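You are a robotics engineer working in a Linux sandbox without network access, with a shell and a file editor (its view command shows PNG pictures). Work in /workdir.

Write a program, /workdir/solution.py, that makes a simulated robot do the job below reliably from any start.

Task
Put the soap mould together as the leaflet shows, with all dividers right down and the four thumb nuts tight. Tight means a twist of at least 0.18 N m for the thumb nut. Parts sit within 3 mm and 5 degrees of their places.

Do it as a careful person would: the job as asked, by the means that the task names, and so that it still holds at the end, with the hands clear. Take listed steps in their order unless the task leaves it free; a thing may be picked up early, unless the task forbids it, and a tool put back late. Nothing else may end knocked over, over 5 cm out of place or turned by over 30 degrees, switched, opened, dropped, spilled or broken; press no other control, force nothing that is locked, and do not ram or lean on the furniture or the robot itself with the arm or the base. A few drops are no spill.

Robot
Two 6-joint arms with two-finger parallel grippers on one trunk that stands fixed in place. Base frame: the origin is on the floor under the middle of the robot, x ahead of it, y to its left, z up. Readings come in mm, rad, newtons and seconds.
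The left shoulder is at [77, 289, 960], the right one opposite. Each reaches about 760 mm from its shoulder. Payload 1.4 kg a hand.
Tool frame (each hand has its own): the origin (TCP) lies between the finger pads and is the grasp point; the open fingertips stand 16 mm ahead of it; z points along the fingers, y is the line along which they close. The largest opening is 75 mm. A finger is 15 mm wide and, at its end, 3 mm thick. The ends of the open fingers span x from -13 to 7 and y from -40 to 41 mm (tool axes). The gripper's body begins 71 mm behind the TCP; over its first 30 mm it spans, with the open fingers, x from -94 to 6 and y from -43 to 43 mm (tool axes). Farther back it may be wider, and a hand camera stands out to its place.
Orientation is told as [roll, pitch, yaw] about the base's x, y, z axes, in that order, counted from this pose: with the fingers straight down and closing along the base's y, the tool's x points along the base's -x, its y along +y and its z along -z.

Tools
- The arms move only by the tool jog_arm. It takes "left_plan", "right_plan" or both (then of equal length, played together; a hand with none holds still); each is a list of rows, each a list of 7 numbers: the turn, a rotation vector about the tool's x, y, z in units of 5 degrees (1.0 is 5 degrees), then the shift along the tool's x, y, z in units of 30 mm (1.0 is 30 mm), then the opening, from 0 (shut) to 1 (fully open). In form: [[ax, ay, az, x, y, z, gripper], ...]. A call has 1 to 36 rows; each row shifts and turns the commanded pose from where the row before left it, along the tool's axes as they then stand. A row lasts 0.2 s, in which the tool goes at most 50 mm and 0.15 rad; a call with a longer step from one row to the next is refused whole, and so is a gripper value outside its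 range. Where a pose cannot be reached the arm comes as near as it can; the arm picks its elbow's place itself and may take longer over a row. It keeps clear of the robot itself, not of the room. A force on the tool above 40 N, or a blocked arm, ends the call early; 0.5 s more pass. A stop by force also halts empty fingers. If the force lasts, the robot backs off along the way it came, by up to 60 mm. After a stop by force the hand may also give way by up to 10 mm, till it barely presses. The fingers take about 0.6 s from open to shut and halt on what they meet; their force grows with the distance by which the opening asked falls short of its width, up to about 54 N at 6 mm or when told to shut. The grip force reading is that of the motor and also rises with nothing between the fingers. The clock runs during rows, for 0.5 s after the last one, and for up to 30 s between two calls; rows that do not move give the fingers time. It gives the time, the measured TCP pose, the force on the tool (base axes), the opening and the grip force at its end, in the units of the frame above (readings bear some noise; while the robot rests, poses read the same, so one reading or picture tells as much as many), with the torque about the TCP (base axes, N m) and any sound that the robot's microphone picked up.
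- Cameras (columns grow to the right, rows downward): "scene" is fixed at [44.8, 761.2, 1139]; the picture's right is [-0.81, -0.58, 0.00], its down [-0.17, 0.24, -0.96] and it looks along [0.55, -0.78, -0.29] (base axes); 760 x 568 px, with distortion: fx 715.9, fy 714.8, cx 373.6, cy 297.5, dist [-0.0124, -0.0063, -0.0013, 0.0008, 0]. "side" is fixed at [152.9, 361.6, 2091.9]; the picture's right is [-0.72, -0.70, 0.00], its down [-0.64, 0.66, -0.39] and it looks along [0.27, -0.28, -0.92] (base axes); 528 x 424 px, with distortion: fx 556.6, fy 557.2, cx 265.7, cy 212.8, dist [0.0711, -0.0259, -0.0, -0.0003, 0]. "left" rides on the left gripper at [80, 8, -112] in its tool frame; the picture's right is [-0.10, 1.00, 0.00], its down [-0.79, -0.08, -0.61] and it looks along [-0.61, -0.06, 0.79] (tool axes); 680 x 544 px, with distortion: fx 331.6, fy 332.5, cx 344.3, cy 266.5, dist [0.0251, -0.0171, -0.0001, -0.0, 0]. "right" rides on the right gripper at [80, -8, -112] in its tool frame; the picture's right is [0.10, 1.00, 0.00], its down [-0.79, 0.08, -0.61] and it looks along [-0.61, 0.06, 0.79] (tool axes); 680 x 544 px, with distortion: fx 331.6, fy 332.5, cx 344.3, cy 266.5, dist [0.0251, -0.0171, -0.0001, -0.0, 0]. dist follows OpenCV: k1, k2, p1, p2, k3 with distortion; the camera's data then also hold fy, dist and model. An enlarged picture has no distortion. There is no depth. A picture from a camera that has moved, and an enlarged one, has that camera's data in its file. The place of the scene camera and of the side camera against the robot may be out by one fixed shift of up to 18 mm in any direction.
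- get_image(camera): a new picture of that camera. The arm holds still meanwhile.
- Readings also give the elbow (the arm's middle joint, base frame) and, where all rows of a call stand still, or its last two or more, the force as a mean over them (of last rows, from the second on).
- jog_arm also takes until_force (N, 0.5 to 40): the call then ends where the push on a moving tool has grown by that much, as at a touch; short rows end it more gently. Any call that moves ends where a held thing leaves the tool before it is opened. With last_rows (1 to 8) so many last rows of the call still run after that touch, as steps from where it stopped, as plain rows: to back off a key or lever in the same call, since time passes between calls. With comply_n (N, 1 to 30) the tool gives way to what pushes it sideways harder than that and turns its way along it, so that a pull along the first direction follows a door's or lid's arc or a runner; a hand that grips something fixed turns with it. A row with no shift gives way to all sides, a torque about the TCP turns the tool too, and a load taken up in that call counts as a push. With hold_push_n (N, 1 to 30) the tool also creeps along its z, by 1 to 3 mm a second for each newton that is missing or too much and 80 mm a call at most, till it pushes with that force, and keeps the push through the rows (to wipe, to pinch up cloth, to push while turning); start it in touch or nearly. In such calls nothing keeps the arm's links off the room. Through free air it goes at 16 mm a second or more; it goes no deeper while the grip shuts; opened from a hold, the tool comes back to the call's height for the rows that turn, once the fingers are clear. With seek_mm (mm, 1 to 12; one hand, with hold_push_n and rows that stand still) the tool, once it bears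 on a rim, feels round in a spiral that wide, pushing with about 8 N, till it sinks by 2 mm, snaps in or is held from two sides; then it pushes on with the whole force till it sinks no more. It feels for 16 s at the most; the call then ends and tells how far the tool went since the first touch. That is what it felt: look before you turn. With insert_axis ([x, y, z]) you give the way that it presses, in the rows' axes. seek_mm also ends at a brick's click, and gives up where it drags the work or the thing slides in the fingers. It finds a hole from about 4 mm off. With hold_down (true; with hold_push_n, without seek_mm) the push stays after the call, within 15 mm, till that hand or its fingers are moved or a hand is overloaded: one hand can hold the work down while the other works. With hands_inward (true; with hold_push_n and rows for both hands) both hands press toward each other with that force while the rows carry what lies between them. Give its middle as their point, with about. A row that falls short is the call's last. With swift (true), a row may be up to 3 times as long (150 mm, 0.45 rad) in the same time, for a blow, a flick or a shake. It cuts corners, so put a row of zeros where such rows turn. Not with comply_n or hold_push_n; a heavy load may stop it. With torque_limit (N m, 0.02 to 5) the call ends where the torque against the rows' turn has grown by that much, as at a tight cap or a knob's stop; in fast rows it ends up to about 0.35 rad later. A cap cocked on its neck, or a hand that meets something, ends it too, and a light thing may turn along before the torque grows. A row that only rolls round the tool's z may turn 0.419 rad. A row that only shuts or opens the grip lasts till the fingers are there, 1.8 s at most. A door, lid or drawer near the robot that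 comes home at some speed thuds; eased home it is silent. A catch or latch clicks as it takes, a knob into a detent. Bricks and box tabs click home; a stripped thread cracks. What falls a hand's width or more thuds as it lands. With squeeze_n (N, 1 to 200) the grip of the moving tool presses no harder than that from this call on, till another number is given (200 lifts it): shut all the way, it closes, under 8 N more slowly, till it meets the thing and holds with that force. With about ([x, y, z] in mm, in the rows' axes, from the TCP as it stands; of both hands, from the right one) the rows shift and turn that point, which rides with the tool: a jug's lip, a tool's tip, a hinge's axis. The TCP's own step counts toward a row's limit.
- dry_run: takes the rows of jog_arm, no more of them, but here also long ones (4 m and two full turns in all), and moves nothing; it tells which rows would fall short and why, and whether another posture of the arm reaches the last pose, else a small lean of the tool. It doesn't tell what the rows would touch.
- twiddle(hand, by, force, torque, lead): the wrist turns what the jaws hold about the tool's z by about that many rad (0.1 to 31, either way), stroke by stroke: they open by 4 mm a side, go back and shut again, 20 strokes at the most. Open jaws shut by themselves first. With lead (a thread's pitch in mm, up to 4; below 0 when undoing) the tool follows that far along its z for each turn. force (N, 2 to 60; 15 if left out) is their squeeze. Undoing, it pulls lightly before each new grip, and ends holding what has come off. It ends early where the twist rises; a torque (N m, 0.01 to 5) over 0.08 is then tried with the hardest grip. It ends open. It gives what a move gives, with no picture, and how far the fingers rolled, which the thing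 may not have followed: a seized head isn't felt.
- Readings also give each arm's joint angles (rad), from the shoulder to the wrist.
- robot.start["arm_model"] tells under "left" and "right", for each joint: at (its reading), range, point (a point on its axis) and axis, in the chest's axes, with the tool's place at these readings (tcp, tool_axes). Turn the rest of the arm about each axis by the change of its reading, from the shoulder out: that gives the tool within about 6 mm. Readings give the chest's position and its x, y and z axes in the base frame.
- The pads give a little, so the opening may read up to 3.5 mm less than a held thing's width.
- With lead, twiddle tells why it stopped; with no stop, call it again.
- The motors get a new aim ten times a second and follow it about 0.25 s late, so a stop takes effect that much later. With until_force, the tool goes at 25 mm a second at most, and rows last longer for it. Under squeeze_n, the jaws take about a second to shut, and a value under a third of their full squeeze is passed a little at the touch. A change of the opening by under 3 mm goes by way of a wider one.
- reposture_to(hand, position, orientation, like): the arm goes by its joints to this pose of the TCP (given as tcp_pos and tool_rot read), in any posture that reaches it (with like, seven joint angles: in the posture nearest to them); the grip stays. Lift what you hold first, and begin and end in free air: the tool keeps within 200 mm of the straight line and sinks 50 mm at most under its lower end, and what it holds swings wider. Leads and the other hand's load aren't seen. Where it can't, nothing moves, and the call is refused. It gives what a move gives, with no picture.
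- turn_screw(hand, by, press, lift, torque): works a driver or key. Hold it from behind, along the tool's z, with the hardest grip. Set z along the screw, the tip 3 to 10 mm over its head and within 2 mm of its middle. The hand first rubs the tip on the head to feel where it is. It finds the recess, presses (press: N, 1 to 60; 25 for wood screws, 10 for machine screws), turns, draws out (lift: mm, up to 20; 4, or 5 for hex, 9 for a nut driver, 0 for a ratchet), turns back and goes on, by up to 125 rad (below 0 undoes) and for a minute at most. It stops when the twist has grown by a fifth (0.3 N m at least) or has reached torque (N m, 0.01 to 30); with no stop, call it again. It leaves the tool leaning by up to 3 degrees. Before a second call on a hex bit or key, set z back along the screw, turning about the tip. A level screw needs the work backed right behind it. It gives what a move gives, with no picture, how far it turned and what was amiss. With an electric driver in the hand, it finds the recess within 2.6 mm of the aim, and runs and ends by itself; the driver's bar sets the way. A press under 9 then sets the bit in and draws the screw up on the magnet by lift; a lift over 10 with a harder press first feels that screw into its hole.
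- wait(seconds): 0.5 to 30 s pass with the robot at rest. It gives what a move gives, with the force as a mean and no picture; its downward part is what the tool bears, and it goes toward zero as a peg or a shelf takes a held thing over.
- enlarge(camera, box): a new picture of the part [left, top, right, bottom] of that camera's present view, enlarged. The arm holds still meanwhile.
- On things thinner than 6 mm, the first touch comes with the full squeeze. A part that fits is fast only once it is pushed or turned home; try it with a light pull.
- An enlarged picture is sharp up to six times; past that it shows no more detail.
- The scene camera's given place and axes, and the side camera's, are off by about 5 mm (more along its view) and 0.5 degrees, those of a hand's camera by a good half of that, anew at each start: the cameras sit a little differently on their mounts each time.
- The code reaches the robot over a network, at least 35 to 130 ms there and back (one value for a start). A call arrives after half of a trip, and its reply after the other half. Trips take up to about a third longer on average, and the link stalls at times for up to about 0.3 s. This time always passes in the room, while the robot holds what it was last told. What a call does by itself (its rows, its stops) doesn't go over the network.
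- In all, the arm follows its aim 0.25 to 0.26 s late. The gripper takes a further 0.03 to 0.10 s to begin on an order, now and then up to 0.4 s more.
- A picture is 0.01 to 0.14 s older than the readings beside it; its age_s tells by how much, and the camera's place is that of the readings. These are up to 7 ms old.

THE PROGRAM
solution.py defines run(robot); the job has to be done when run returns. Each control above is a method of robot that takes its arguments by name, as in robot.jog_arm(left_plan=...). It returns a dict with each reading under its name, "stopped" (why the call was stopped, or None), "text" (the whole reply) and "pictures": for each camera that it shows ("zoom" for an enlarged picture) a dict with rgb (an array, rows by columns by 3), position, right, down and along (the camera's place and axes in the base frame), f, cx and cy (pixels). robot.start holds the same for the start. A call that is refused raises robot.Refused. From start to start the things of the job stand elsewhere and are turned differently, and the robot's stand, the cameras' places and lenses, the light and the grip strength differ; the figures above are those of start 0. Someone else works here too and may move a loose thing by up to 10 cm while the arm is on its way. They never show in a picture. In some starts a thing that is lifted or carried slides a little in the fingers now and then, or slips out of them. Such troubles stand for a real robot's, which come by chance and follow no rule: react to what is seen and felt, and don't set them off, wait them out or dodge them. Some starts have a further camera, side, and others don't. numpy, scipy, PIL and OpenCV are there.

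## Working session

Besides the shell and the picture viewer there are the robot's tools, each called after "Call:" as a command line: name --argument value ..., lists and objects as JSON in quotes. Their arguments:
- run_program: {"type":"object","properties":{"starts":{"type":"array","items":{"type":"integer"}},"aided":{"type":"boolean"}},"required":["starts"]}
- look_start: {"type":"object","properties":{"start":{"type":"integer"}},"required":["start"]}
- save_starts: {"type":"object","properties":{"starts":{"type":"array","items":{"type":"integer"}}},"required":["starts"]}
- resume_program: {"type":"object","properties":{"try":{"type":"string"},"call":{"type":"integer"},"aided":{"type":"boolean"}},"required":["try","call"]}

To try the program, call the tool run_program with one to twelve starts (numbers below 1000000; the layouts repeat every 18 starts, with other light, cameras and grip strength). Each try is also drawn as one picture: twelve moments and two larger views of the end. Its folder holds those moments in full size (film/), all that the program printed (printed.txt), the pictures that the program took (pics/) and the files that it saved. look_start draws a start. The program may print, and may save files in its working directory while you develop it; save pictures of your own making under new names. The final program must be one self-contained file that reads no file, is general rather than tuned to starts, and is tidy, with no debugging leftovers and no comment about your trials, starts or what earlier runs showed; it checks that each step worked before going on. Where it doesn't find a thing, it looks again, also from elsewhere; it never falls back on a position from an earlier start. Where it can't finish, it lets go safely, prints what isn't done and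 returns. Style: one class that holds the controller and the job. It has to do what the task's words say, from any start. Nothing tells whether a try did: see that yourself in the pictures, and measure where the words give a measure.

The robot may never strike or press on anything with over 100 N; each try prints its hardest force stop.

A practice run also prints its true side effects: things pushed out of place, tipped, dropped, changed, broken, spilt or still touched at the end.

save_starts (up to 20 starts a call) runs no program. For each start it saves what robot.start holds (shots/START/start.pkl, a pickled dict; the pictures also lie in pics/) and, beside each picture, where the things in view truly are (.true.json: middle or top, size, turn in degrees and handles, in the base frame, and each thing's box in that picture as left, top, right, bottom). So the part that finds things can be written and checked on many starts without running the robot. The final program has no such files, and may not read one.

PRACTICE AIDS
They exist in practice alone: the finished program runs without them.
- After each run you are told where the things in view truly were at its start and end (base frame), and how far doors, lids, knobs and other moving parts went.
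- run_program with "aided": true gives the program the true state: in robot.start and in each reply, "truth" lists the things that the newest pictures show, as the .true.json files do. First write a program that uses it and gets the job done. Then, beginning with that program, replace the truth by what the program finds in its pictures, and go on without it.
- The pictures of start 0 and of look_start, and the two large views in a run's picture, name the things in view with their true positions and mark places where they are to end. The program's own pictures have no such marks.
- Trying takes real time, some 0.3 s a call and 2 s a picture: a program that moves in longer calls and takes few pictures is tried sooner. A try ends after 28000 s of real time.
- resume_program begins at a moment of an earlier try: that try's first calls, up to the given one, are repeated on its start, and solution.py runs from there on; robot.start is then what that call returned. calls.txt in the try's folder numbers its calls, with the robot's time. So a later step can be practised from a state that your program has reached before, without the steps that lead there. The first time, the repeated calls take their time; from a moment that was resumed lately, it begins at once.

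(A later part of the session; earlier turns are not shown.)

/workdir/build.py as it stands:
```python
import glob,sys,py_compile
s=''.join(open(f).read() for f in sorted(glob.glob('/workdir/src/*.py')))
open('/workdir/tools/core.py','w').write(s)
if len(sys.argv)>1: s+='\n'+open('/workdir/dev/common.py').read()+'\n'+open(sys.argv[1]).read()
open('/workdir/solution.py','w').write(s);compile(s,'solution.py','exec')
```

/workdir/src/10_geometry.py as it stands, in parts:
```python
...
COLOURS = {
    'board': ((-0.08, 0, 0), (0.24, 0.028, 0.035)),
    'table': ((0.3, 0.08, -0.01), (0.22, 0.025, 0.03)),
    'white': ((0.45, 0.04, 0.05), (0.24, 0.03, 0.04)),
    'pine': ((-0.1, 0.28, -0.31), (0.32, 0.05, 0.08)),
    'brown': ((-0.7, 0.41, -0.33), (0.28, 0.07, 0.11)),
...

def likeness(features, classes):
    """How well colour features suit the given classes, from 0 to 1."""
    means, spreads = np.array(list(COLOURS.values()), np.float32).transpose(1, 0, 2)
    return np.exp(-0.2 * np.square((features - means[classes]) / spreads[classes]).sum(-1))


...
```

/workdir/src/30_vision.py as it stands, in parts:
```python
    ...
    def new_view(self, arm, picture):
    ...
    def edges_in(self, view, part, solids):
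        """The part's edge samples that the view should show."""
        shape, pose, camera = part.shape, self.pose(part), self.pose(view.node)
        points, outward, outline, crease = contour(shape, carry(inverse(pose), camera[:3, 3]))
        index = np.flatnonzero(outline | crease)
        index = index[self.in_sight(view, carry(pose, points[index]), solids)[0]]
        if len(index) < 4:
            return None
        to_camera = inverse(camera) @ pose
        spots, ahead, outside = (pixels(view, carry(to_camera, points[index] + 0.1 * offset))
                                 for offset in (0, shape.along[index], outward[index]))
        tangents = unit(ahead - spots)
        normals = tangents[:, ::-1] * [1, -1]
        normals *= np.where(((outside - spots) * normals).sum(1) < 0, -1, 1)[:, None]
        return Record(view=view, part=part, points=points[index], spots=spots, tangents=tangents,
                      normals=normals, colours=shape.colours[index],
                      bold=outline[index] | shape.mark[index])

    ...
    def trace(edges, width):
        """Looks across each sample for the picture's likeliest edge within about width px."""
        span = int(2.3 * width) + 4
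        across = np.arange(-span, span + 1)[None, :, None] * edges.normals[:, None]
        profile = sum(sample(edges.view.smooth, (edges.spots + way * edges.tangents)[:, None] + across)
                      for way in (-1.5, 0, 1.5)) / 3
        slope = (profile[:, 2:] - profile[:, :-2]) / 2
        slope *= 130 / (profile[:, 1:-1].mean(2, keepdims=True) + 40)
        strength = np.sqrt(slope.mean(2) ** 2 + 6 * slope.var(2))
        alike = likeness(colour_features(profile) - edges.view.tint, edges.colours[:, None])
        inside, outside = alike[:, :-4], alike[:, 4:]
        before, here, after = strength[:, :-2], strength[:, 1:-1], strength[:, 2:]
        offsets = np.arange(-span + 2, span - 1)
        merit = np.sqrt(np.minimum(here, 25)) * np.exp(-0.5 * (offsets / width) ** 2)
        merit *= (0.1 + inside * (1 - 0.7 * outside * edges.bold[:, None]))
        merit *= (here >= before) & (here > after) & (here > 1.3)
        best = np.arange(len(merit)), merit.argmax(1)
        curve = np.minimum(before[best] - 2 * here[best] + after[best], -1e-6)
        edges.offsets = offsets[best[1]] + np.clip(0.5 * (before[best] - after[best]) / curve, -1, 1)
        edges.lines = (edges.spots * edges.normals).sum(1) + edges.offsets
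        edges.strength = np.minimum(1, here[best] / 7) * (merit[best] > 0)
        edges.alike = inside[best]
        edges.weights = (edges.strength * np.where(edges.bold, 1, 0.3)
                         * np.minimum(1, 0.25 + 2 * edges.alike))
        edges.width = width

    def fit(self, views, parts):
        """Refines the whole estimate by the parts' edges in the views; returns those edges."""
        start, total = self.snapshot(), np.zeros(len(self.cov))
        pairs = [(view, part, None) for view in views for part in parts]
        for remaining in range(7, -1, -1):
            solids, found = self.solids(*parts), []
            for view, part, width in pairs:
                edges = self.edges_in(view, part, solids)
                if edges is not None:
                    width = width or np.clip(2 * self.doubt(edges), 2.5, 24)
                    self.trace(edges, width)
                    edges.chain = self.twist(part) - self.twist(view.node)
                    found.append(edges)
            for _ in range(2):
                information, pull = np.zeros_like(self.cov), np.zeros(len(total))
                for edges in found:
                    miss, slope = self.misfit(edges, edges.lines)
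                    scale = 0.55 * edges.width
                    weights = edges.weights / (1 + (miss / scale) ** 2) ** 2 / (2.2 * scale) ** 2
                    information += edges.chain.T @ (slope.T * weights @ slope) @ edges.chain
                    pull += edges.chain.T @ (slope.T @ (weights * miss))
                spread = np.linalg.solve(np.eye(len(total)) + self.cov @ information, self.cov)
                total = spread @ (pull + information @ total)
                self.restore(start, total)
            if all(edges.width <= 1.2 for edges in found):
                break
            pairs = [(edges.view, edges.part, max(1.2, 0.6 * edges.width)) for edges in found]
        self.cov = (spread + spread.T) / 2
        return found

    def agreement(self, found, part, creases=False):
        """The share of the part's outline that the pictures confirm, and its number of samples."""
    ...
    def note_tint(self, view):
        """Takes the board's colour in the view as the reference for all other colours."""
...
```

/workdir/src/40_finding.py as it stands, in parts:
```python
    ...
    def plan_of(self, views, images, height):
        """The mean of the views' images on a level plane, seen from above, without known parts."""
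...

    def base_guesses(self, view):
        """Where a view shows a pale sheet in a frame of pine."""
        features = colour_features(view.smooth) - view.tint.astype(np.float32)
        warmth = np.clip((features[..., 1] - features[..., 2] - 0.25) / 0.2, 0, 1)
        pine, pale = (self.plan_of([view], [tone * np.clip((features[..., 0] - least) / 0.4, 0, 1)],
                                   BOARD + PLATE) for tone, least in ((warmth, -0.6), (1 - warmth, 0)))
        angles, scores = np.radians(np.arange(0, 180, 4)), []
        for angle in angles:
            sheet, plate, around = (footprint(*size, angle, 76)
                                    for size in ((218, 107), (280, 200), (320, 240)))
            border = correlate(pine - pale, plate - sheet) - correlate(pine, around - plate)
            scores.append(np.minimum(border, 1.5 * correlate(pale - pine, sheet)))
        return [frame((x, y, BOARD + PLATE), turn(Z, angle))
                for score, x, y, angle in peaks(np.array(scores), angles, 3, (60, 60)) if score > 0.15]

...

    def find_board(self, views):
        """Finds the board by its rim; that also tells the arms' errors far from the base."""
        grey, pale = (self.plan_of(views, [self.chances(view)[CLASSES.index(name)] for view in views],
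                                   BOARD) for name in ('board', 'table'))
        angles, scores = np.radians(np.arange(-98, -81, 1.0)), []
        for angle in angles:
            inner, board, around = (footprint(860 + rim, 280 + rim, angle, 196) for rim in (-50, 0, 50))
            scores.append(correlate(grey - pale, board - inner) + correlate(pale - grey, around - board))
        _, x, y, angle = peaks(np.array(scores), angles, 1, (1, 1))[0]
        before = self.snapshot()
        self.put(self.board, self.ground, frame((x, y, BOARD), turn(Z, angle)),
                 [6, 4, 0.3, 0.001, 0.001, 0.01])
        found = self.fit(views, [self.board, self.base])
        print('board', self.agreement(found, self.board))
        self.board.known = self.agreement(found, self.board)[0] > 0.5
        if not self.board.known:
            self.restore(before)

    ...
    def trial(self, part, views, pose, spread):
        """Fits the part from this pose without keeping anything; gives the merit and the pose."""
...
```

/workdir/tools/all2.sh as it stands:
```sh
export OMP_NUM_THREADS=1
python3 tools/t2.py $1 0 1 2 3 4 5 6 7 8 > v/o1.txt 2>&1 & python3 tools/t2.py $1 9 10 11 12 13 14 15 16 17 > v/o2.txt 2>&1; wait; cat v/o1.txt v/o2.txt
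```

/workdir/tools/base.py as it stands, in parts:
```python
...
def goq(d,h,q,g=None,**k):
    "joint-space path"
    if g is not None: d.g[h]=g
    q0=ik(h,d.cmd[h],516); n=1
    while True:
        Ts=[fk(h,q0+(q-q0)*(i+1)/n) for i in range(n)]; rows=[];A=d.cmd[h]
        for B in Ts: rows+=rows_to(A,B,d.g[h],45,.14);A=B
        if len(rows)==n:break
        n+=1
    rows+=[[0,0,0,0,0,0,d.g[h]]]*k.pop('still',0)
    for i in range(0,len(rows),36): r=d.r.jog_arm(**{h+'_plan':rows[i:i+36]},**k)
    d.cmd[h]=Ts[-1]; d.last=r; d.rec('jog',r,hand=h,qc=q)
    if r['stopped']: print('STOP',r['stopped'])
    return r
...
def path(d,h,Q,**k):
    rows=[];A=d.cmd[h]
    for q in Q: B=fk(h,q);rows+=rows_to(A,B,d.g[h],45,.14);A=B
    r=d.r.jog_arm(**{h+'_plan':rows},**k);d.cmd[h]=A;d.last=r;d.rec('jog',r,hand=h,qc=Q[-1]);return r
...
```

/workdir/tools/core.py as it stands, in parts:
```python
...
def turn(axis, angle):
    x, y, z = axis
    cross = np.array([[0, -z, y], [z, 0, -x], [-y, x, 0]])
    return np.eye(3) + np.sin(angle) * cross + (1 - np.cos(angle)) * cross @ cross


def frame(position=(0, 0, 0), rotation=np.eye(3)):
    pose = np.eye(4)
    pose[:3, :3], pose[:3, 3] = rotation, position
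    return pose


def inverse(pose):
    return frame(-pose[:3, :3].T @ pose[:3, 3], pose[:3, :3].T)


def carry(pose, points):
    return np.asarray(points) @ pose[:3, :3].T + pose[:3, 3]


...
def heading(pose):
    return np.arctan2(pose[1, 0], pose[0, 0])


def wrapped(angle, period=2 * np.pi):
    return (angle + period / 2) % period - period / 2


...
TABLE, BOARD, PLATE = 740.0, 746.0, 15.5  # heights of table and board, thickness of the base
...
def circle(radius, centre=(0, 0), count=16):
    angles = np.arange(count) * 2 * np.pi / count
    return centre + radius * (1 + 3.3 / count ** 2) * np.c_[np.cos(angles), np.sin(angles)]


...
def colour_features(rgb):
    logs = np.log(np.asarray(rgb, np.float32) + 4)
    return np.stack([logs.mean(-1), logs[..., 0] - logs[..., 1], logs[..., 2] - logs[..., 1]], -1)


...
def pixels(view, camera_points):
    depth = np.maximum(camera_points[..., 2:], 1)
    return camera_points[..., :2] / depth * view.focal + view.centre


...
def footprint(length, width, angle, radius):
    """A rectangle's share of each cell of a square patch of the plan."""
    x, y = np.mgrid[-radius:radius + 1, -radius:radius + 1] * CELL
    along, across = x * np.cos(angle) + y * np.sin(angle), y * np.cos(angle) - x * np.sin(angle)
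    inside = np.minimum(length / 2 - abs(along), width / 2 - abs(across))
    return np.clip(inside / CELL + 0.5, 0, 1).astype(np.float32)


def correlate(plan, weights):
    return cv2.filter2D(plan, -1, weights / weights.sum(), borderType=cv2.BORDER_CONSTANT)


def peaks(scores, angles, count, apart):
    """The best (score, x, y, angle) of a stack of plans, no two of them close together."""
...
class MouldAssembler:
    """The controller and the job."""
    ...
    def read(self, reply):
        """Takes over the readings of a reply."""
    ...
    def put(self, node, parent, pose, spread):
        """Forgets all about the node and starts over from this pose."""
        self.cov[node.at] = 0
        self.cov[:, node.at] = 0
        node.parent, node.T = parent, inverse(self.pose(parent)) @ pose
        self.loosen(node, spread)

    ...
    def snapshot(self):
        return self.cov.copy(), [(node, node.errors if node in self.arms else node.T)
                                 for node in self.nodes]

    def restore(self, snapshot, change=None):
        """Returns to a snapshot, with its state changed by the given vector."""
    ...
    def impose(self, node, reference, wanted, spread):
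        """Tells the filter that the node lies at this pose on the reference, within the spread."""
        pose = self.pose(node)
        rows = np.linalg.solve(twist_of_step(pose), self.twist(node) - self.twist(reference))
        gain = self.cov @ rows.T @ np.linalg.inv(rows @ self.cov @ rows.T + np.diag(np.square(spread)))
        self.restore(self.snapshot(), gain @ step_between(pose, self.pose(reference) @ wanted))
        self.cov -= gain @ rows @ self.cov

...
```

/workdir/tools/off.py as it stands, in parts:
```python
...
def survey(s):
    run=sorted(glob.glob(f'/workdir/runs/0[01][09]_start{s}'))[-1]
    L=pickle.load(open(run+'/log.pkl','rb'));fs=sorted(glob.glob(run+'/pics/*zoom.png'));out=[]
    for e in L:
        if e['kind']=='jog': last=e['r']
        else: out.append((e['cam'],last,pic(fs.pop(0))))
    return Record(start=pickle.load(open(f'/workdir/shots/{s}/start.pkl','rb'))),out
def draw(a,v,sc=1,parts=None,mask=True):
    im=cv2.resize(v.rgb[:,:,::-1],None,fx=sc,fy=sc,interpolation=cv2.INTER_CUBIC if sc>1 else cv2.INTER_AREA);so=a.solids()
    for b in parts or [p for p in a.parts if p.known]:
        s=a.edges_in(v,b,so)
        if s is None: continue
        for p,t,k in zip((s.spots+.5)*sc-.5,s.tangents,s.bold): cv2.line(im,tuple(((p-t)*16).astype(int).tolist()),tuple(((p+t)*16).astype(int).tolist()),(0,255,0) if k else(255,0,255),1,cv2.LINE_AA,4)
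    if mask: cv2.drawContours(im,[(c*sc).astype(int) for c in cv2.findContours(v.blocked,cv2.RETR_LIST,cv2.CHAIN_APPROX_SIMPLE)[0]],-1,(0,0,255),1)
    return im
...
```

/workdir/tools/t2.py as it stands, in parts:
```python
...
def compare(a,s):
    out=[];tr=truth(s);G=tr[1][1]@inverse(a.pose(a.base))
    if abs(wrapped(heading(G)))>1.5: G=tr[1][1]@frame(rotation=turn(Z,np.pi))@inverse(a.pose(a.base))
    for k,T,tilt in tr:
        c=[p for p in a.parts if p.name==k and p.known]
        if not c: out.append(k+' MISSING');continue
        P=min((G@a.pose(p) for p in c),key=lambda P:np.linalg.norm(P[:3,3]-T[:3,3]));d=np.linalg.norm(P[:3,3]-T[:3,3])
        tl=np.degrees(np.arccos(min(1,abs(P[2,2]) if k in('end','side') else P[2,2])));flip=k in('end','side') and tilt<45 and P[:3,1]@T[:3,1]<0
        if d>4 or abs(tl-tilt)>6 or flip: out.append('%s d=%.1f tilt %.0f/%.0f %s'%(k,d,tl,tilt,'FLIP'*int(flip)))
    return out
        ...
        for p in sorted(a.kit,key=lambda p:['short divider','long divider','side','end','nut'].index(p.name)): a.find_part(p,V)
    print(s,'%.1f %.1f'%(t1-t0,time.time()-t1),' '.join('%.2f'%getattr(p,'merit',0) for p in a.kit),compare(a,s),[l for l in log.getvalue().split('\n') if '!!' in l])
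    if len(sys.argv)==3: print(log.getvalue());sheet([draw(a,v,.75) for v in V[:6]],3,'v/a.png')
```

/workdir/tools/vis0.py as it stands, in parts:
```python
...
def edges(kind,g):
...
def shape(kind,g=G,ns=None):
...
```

View /workdir/v/a.png

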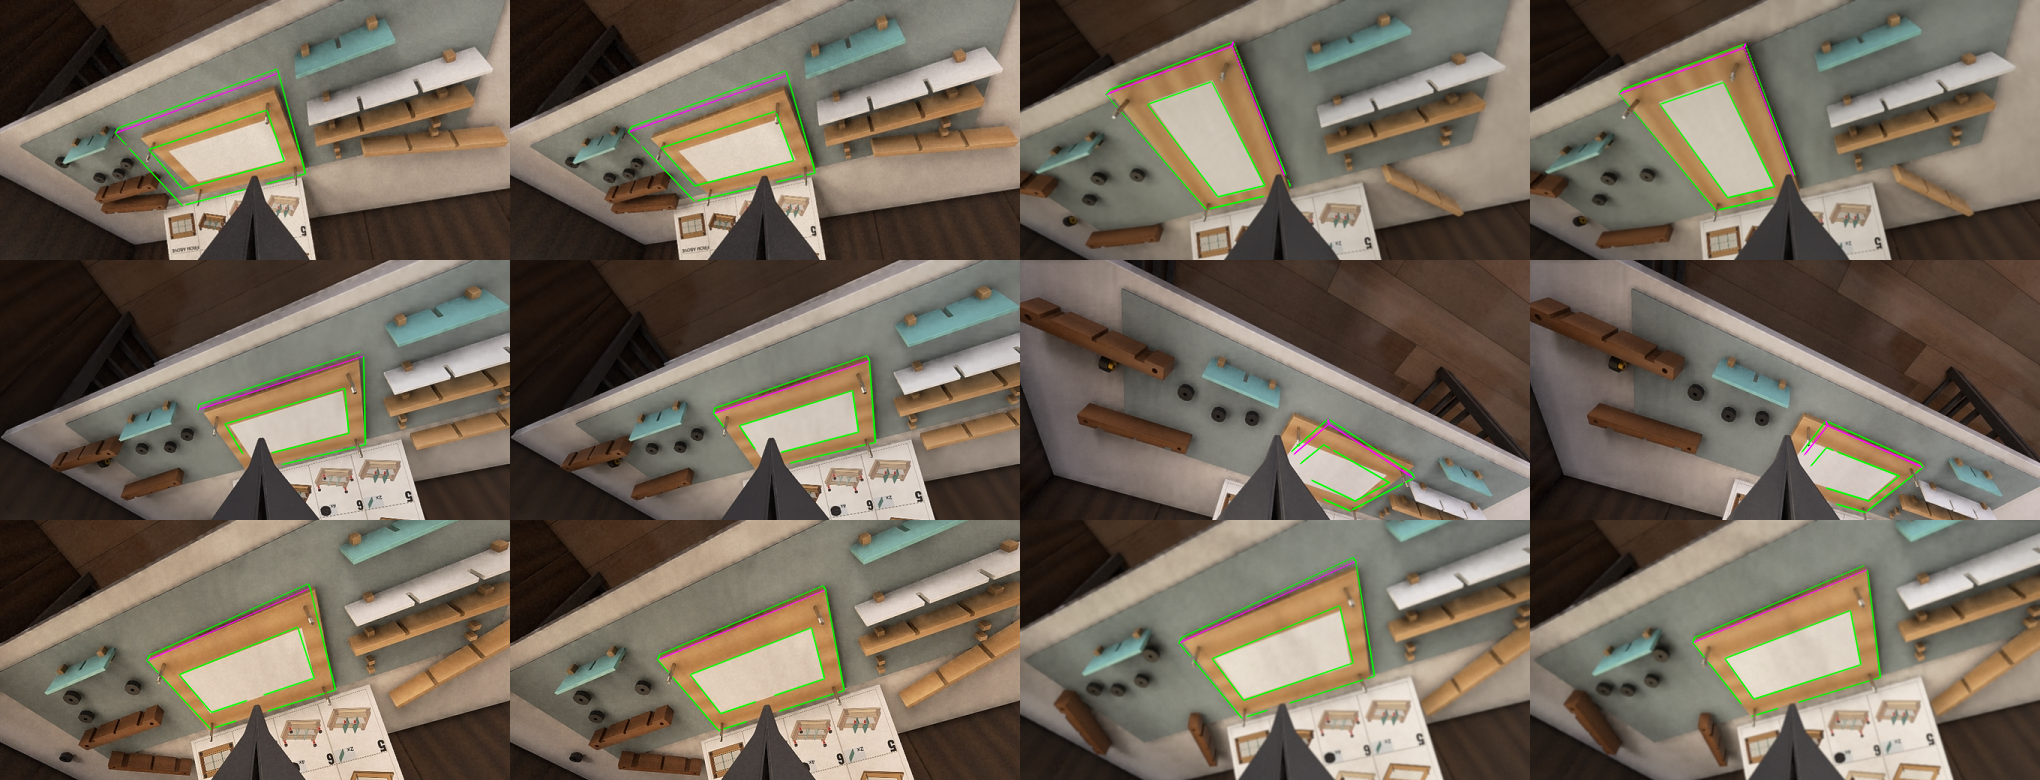

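```bash
cd /workdir && python3 - <<'EOF'
p='/workdir/src/30_vision.py';s=open(p).read()
s=s.replace("def fit(self, views, parts):","def fit(self, views, parts, narrowing=0.6):").replace("for remaining in range(7, -1, -1):","while True:").replace("max(1.2, 0.6 * edges.width)","max(1.2, narrowing * edges.width)")
open(p,'w').write(s)
p='/workdir/src/40_finding.py';s=open(p).read()
a=s.index("    def base_guesses");b=s.index("    def find_board")
s=s[:a]+'''    def guess_base(self, view):
        """Where a view most likely shows a pale sheet in a frame of pine."""
        features = colour_features(view.smooth) - view.tint.astype(np.float32)
        warmth = np.clip((features[..., 1] - features[..., 2] - 0.25) / 0.2, 0, 1)
        pine, pale = (self.plan_of([view], [tone * np.clip((features[..., 0] - least) / 0.4, 0, 1)],
                                   BOARD + PLATE) for tone, least in ((warmth, -0.6), (1 - warmth, 0)))
        angles, scores = np.radians(np.arange(0, 180, 5)), []
        for angle in angles:
            sheet, plate, around = (footprint(*size, angle, 76)
                                    for size in ((218, 107), (280, 200), (320, 240)))
            border = correlate(pine - pale, plate - sheet) - correlate(pine, around - plate)
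            scores.append(np.minimum(border, 1.5 * correlate(pale - pine, sheet)))
        _, x, y, angle = peaks(np.array(scores), angles, 1, (1, 1))[0]
        if self.base.known:
            angle = heading(self.pose(self.base)) + wrapped(angle - heading(self.pose(self.base)), np.pi)
        return frame((x, y, BOARD + PLATE), turn(Z, angle))

    def find_base(self, view):
        """Anchors a view on the base, however far the wrist is off; tells whether that worked."""
        base, arm, before, tint, trials = self.base, view.arm, self.snapshot(), view.tint, []
        for tilt in itertools.product((0, -0.06, 0.06), repeat=2):
            guess = np.zeros(len(self.cov))
            guess[arm.at][3:5] = tilt
            self.restore(before, guess)
            view.tint, known = tint, base.known
            pose = self.guess_base(view)
            if not known:
                self.put(base, self.ground, pose, [2, 2, 0.3, 0.001, 0.001, 0.02])
            self.impose(base, view.node, inverse(self.pose(view.node)) @ pose, [7, 7, 30, 0.2, 0.2, 0.05])
            base.known = True
            self.note_tint(view)
            share, count = self.agreement(self.fit([view], [base], 0.8), base)
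            trials.append((share * min(1, count / 200), self.snapshot(), view.tint))
            base.known = known
            if trials[-1][0] > 0.93:
                break
        share, after, found_tint = max(trials, key=lambda trial: trial[0])
        print('base', [round(t[0], 2) for t in trials])
        found = share > 0.75
        self.restore(after if found else before)
        view.tint = arm.tint = found_tint if found else tint
        base.known |= found
        return found

'''+s[b:]
open(p,'w').write(s)
p='/workdir/tools/t2.py';s=open(p).read()
s=s.replace("if '!!' in l]","if '!!' in l or l.startswith('base') and ',' in l]")
open(p,'w').write(s)
EOF
python3 build.py && sh tools/all2.sh 0,2,3 | sed 's/np.float64//g'
```

```text
0 3.0 15.1 0.90 0.87 0.71 0.64 0.72 0.92 0.88 0.88 0.84 0.84 0.68 ['end d=4.4 tilt 2/4 ', 'side d=3.7 tilt 1/0 FLIP', 'nut d=4.4 tilt 2/0 '] []
1 4.4 14.3 0.91 0.81 0.85 0.77 0.72 0.94 0.86 0.90 0.89 0.86 0.84 ['long divider d=6.1 tilt 1/0 ', 'side d=5.4 tilt 9/0 ', 'side d=9.5 tilt 4/4 '] ['base [(0.93), (0.93), (0.94)]']
2 2.8 15.4 0.88 0.77 0.68 0.68 0.68 0.92 0.87 0.84 0.81 0.72 0.70 ['side d=1.2 tilt 3/2 FLIP'] []
3 2.6 13.7 0.93 0.89 0.82 0.75 0.61 0.92 0.86 0.85 0.85 0.88 0.87 ['long divider d=4.4 tilt 8/0 '] []
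4 8.1 13.1 0.83 0.92 0.73 0.82 0.74 0.95 0.89 0.88 0.89 0.84 0.89 ['side d=4.4 tilt 86/93 ', 'nut d=5.0 tilt 1/0 ', 'nut d=4.4 tilt 1/0 '] ['base [(0.92), (0.92), (0.92), (0.91), (0.91), (0.91), (0.92), (0.92), (0.92)]']
5 2.7 13.6 0.80 0.83 0.80 0.75 0.64 0.93 0.87 0.91 0.84 0.82 0.83 ['long divider d=5.5 tilt 1/0 ', 'end d=4.6 tilt 0/0 ', 'side d=7.4 tilt 7/0 ', 'side d=9.7 tilt 3/0 '] []
6 4.1 13.2 0.87 0.86 0.78 0.82 0.74 0.93 0.85 0.87 0.90 0.82 0.68 ['long divider d=6.0 tilt 1/0 ', 'side d=5.9 tilt 7/0 ', 'side d=11.7 tilt 6/5 '] ['base [(0.93), (0.93), (0.93)]']
7 8.1 13.1 0.81 0.88 0.84 0.75 0.74 0.92 0.91 0.81 0.75 0.80 0.76 ['side d=1.1 tilt 0/0 FLIP', 'nut d=4.1 tilt 0/0 ', 'nut d=4.3 tilt 1/0 '] ['base [(0.26), (0.44), (0.28), (0.85), (0.85), (0.85), (0.25), (0.26), (0.23)]']
8 2.7 14.1 0.94 0.81 0.84 0.76 0.67 0.95 0.82 0.84 0.88 0.86 0.88 ['long divider d=6.4 tilt 1/0 ', 'side d=6.8 tilt 3/0 ', 'short divider d=7.5 tilt 1/0 '] []
9 2.8 14.7 0.90 0.83 0.80 0.00 0.77 0.93 0.52 0.84 0.88 0.78 0.81 ['side d=301.6 tilt 0/0 FLIP', 'short divider d=82.4 tilt 1/0 '] []
10 2.8 14.6 0.92 0.76 0.77 0.77 0.78 0.95 0.69 0.86 0.87 0.85 0.68 ['end d=3.7 tilt 19/20 FLIP', 'short divider d=73.2 tilt 179/0 '] []
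11 8.4 14.9 0.91 0.86 0.79 0.72 0.61 0.90 0.79 0.87 0.86 0.86 0.64 ['long divider d=11.3 tilt 17/0 ', 'end d=4.2 tilt 2/6 ', 'side d=5.5 tilt 3/4 ', 'nut d=5.3 tilt 3/0 '] ['base [(0.88), (0.87), (0.84), (0.88), (0.87), (0.86), (0.83), (0.88), (0.85)]']
12 13.5 16.8 0.86 0.00 0.66 0.56 0.56 0.71 0.63 0.81 0.81 0.71 0.00 ['long divider d=6.8 tilt 1/0 ', 'end d=255.9 tilt 0/4 FLIP', 'side d=5.2 tilt 1/0 ', 'side d=8.4 tilt 2/2 ', 'nut d=123.5 tilt 2/90 '] ['base [(0.8), (0.8), (0.8), (0.8), (0.8), (0.79), (0.75), (0.75), (0.75)]', 'base [(0.88), (0.88), (0.88), (0.88), (0.88), (0.88), (0.88), (0.88), (0.88)]']
13 2.7 15.0 0.87 0.78 0.76 0.73 0.59 0.86 0.70 0.87 0.87 0.87 0.69 ['long divider d=11.9 tilt 21/0 ', 'short divider d=0.9 tilt 178/0 '] []
14 8.3 13.7 0.88 0.86 0.77 0.77 0.82 0.93 0.74 0.88 0.82 0.76 0.59 ['short divider d=11.5 tilt 180/0 ', 'nut d=3.9 tilt 2/42 '] ['base [(0.9), (0.72), (0.9), (0.17), (0.21), (0.1), (0.9), (0.9), (0.88)]']
15 6.8 14.0 0.90 0.92 0.78 0.75 0.66 0.94 0.80 0.92 0.92 0.92 0.48 ['long divider d=6.2 tilt 1/0 ', 'side d=5.3 tilt 10/0 FLIP', 'side d=7.1 tilt 1/0 ', 'short divider d=5.4 tilt 2/0 ', 'nut d=123.1 tilt 1/90 '] ['base [(0.85), (0.22), (0.92), (0.14), (0.12), (0.14), (0.97)]']
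16 2.8 16.2 0.84 0.72 0.72 0.69 0.65 0.92 0.83 0.80 0.75 0.69 0.66 ['long divider d=4.1 tilt 1/0 ', 'end d=8.7 tilt 5/4 ', 'end d=9.6 tilt 2/3 ', 'side d=5.1 tilt 0/0 FLIP', 'side d=8.9 tilt 2/3 ', 'nut d=4.6 tilt 1/0 ', 'nut d=5.1 tilt 0/0 '] []
17 8.1 13.7 0.87 0.87 0.83 0.69 0.62 0.93 0.72 0.80 0.76 0.89 0.78 ['long divider d=4.5 tilt 1/0 ', 'side d=7.2 tilt 4/4 '] ['base [(0.91), (0.91), (0.9), (0.92), (0.92), (0.93), (0.86), (0.89), (0.84)]']
```

```bash
cd /workdir
python3 - <<'EOF'
p='/workdir/tools/t2.py';s=open(p).read()
s=s.replace("    for k,T,tilt in tr:\n","""    for _ in range(2):
        A=[];B=[]
        for k,T,tilt in tr:
            c=[carry(G,a.pose(p)[:3,3]) for p in a.parts if p.name==k and p.known]
            if c:
                P=min(c,key=lambda P:np.linalg.norm(P-T[:3,3]))
                if np.linalg.norm(P-T[:3,3])<13: A.append(P);B.append(T[:3,3])
        A=np.array(A);B=np.array(B);u=A-A.mean(0);w=B-B.mean(0);R=turn(Z,np.arctan2(np.cross(u,w)[:,2].sum(),(u*w)[:,:2].sum()));G=frame(B.mean(0)-R@A.mean(0),R)@G
    for k,T,tilt in tr:
""",1)
open(p,'w').write(s)
EOF
python3 - <<'EOF'
import sys;sys.path.insert(0,'/workdir/tools')
from off import *
ims=[]
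for s,n in((12,0),(12,7),(12,2),(11,0),(7,0),(8,2)):
    robot,S=survey(s);a=MouldAssembler(robot)
    h,r,p=S[n];a.read(r);arm=getattr(a,h);v=a.new_view(arm,p);a.find_base(v)
    c=pixels(v,carry(inverse(a.pose(v.node)),a.pose(a.base)[:3,3]))*2.2;im=draw(a,v,2.2,[a.base],False);x,y=int(max(0,c[0]-250)),int(max(0,c[1]-300));ims.append(im[y:y+520,x:x+500])
sheet(ims,3,'v/a.png')
EOF
```

```text
base [np.float64(0.8), np.float64(0.8), np.float64(0.8), np.float64(0.8), np.float64(0.8), np.float64(0.79), np.float64(0.75), np.float64(0.75), np.float64(0.75)]
base [np.float64(0.88), np.float64(0.88), np.float64(0.88), np.float64(0.88), np.float64(0.88), np.float64(0.88), np.float64(0.88), np.float64(0.88), np.float64(0.88)]
base [np.float64(0.97)]
base [np.float64(0.88), np.float64(0.87), np.float64(0.84), np.float64(0.88), np.float64(0.87), np.float64(0.86), np.float64(0.83), np.float64(0.88), np.float64(0.85)]
base [np.float64(0.26), np.float64(0.44), np.float64(0.28), np.float64(0.85), np.float64(0.85), np.float64(0.85), np.float64(0.25), np.float64(0.26), np.float64(0.23)]
base [np.float64(0.97)]
```

View /workdir/v/a.png

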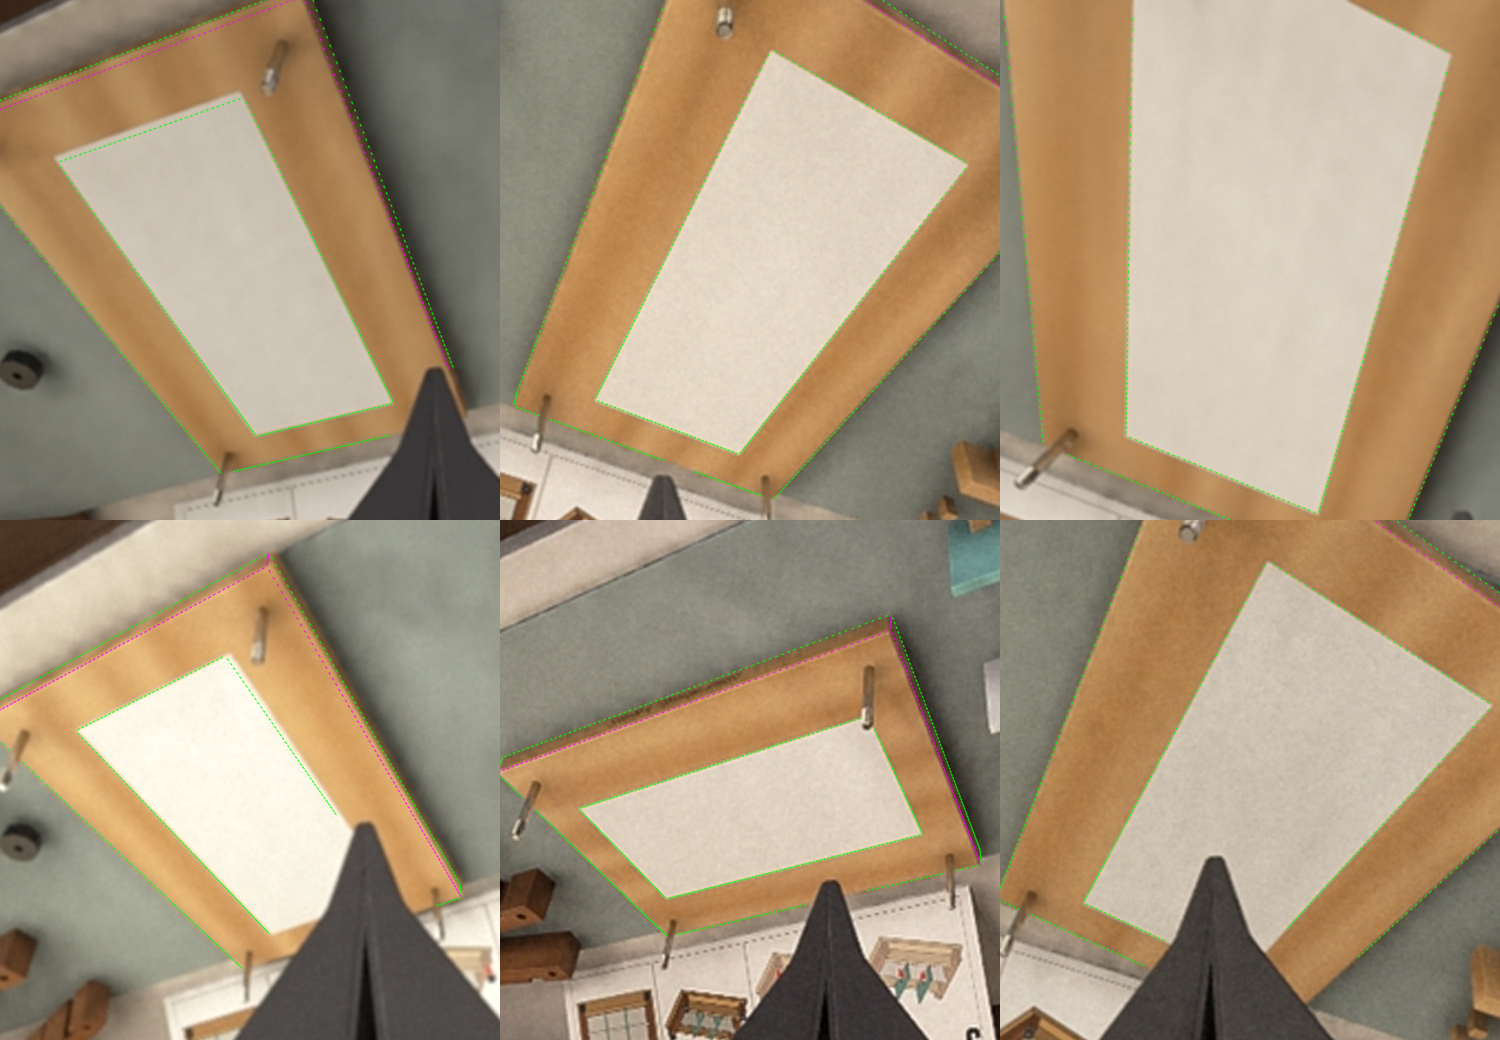

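```bash
cd /workdir && python3 - <<'EOF'
p='/workdir/src/10_geometry.py';s=open(p).read()
s=s.replace('''def likeness(features, classes):
    """How well colour features suit the given classes, from 0 to 1."""
    means, spreads = np.array(list(COLOURS.values()), np.float32).transpose(1, 0, 2)
    return np.exp(-0.2 * np.square((features - means[classes]) / spreads[classes]).sum(-1))''','''def likeness(features, classes, shade=1.0):
    """How well colour features suit the given classes, from 0 to 1; shade excuses darkness."""
    means, spreads = np.array(list(COLOURS.values()), np.float32).transpose(1, 0, 2)
    misses = (features - means[classes]) / spreads[classes]
    misses[misses[..., 0] < 0] /= np.float32([shade, shade ** 0.5, shade ** 0.5])
    return np.exp(-0.2 * np.square(misses).sum(-1))''')
open(p,'w').write(s)
p='/workdir/src/30_vision.py';s=open(p).read()
s=s.replace("""        return Record(view=view, part=part, points=points[index], spots=spots, tangents=tangents,
                      normals=normals, colours=shape.colours[index],
                      bold=outline[index] | shape.mark[index])""","""        bold = (outline | shape.mark)[index]
        underside = np.minimum(shape.first @ pose[2, :3], shape.second @ pose[2, :3])[index] < -0.7
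        return Record(view=view, part=part, points=points[index], spots=spots, tangents=tangents,
                      normals=normals, colours=shape.colours[index], bold=bold,
                      trust=np.where(bold & ~underside, 1, 0.3))""")
s=s.replace("edges.view.tint, edges.colours[:, None])","edges.view.tint, edges.colours[:, None], 2)")
s=s.replace("""        edges.weights = (edges.strength * np.where(edges.bold, 1, 0.3)
                         * np.minimum(1, 0.25 + 2 * edges.alike))""","""        edges.weights = edges.strength * edges.trust * np.minimum(1, 0.25 + 2 * edges.alike)""")
open(p,'w').write(s)
p='/workdir/src/40_finding.py';s=open(p).read()
s=s.replace("trials[-1][0] > 0.93","trials[-1][0] > 0.88")
open(p,'w').write(s)
p='/workdir/tools/t2.py';s=open(p).read()
s=s.replace("d>4","d>3")
open(p,'w').write(s)
EOF
python3 build.py && sh tools/all2.sh 0,2,3 | sed 's/np.float64//g'
```

```text
0 3.0 15.1 0.91 0.87 0.71 0.60 0.72 0.92 0.88 0.89 0.85 0.84 0.70 ['side d=4.1 tilt 1/0 FLIP', 'nut d=3.8 tilt 4/0 '] []
1 3.0 12.7 0.92 0.82 0.86 0.74 0.75 0.95 0.86 0.87 0.92 0.92 0.87 [] []
2 4.4 15.6 0.88 0.70 0.68 0.70 0.68 0.93 0.86 0.85 0.83 0.72 0.65 ['end d=3.0 tilt 4/3 ', 'side d=4.3 tilt 3/2 FLIP'] ['base [(0.84), (0.83), (0.89)]']
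3 2.9 14.2 0.93 0.90 0.82 0.76 0.63 0.93 0.86 0.84 0.84 0.89 0.86 ['side d=4.2 tilt 2/2 '] []
4 8.7 13.6 0.84 0.92 0.74 0.83 0.75 0.95 0.90 0.89 0.84 0.89 0.90 ['end d=6.1 tilt 1/0 ', 'side d=1.9 tilt 87/93 '] ['base [(0.79), (0.79), (0.8), (0.8), (0.78), (0.8), (0.78), (0.78), (0.79)]']
5 2.9 13.3 0.80 0.89 0.72 0.73 0.74 0.93 0.87 0.90 0.85 0.84 0.83 ['end d=3.1 tilt 0/0 ', 'side d=3.4 tilt 1/0 '] []
6 8.8 14.3 0.87 0.85 0.78 0.85 0.82 0.93 0.85 0.84 0.86 0.88 0.70 ['side d=3.9 tilt 6/5 '] ['base [(0.78), (0.79), (0.77), (0.8), (0.8), (0.8), (0.76), (0.77), (0.57)]']
7 8.5 13.3 0.82 0.86 0.80 0.76 0.75 0.92 0.92 0.83 0.76 0.81 0.73 [] ['base [(0.26), (0.42), (0.28), (0.8), (0.79), (0.81), (0.27), (0.27), (0.24)]']
8 3.8 13.9 0.94 0.83 0.84 0.73 0.72 0.94 0.89 0.85 0.90 0.88 0.86 ['side d=3.5 tilt 2/2 '] ['base [(0.66), (0.93)]']
9 8.2 15.5 0.67 0.59 0.80 0.00 0.77 0.94 0.88 0.89 0.83 0.70 0.58 ['side d=301.6 tilt 0/0 FLIP', 'nut d=5.5 tilt 1/0 '] ['base [(0.85), (0.84), (0.83), (0.86), (0.86), (0.86), (0.42), (0.83), (0.84)]']
10 8.2 13.9 0.92 0.70 0.77 0.78 0.77 0.95 0.86 0.86 0.85 0.83 0.69 ['end d=3.6 tilt 13/20 FLIP', 'short divider d=3.8 tilt 0/0 '] ['base [(0.87), (0.87), (0.86), (0.87), (0.88), (0.87), (0.87), (0.87), (0.86)]']
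11 12.6 14.1 0.90 0.86 0.75 0.81 0.58 0.91 0.86 0.87 0.83 0.85 0.65 ['long divider d=3.5 tilt 0/0 '] ['base [(0.7), (0.69), (0.71), (0.72), (0.7), (0.75), (0.71), (0.69), (0.72)]', '!! no base 0', 'base [(0.86), (0.85), (0.87), (0.85), (0.83), (0.85), (0.9)]']
12 14.8 13.6 0.89 0.00 0.81 0.74 0.70 0.89 0.91 0.85 0.87 0.86 0.00 ['base d=3.2 tilt 0/0 ', 'long divider d=4.6 tilt 0/0 ', 'end d=252.1 tilt 0/4 FLIP', 'side d=6.0 tilt 0/0 ', 'side d=8.0 tilt 1/2 ', 'short divider d=3.7 tilt 0/0 ', 'nut d=122.1 tilt 2/90 '] ['base [(0.74), (0.74), (0.74), (0.73), (0.74), (0.74), (0.75), (0.75), (0.75)]', '!! no base 0', 'base [(0.88), (0.88), (0.88), (0.88), (0.88), (0.88), (0.75), (0.66), (0.88)]']
13 3.1 14.7 0.87 0.78 0.76 0.75 0.53 0.74 0.86 0.88 0.88 0.85 0.71 ['long divider d=3.9 tilt 0/0 ', 'end d=3.2 tilt 0/0 '] []
14 3.1 14.6 0.75 0.81 0.78 0.77 0.81 0.93 0.74 0.88 0.75 0.62 0.00 ['long divider d=3.0 tilt 0/0 ', 'end d=8.8 tilt 3/3 ', 'side d=3.3 tilt 1/0 ', 'short divider d=9.7 tilt 180/0 ', 'nut d=117.8 tilt 1/42 '] []
15 4.3 13.3 0.88 0.87 0.76 0.78 0.73 0.76 0.89 0.78 0.80 0.73 0.53 ['board d=3.8 tilt 0/0 ', 'long divider d=3.2 tilt 0/0 ', 'end d=4.3 tilt 3/3 ', 'end d=4.5 tilt 1/0 ', 'short divider d=5.6 tilt 1/0 ', 'short divider d=3.2 tilt 0/0 ', 'nut d=3.5 tilt 2/0 ', 'nut d=120.1 tilt 2/90 ', 'nut d=3.9 tilt 1/0 '] ['base [(0.83), (0.22), (0.92)]']
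16 8.6 16.8 0.76 0.70 0.72 0.72 0.71 0.93 0.62 0.82 0.74 0.75 0.71 ['end d=3.8 tilt 3/3 ', 'side d=3.4 tilt 2/3 ', 'short divider d=79.0 tilt 0/0 '] ['base [(0.84), (0.87), (0.84), (0.49), (0.5), (0.85), (0.82), (0.83), (0.81)]']
17 8.6 13.9 0.88 0.90 0.83 0.83 0.72 0.94 0.89 0.78 0.77 0.87 0.79 [] ['base [(0.77), (0.76), (0.77), (0.79), (0.8), (0.79), (0.74), (0.75), (0.55)]']
```

```bash
cd /workdir && cat > tools/t6.py <<'EOF'
from off import *
ims=[]
for s,n in [tuple(map(int,x.split(':'))) for x in sys.argv[1:]]:
    robot,S=survey(s);a=MouldAssembler(robot)
    h,r,p=S[n];a.read(r);arm=getattr(a,h);v=a.new_view(arm,p);of=a.fit;st=[]
    def fit(*x):
        r=of(*x);c=pixels(v,carry(inverse(a.pose(v.node)),a.pose(a.base)[:3,3]))*2.2;im=draw(a,v,2.2,[a.base],False)
        for e in r:
            for q,w in zip(e.spots+e.offsets[:,None]*e.normals,e.weights): cv2.circle(im,tuple(((q+.5)*2.2).astype(int).tolist()),1,(0,0,255),-1)
        x,y=int(max(0,c[0]-250)),int(max(0,c[1]-300));st.append((a.agreement(r,a.base)[0],im[y:y+520,x:x+500],arm.errors[:6]*1e3));return r
    a.fit=fit;a.find_base(v);b=max(st,key=lambda t:t[0]);ims.append(b[1]);print(s,n,b[0],b[2])
sheet(ims,3,'v/a.png')
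EOF
python3 tools/t6.py 12:0 11:0 4:0 6:0 17:0 17:7 | grep -v base
```

```text
12 0 0.7463121380941551 [  0.4   -4.65  -3.03  46.52 -17.78  15.11]
11 0 0.748030522314006 [ -3.01   4.69   3.46 -22.21  22.36   9.8 ]
4 0 0.801022796602133 [-1.72 -0.32 -0.1  13.21 18.8  13.28]
6 0 0.9785374239028197 [  1.46   0.61   0.33  27.11  42.87 -12.84]
17 0 0.9574438207171775 [  1.    -2.62  -1.75  13.57  38.39 -14.93]
17 7 0.797647191594863 [ -2.11  -0.18   0.17 -57.82   4.5   24.46]
```

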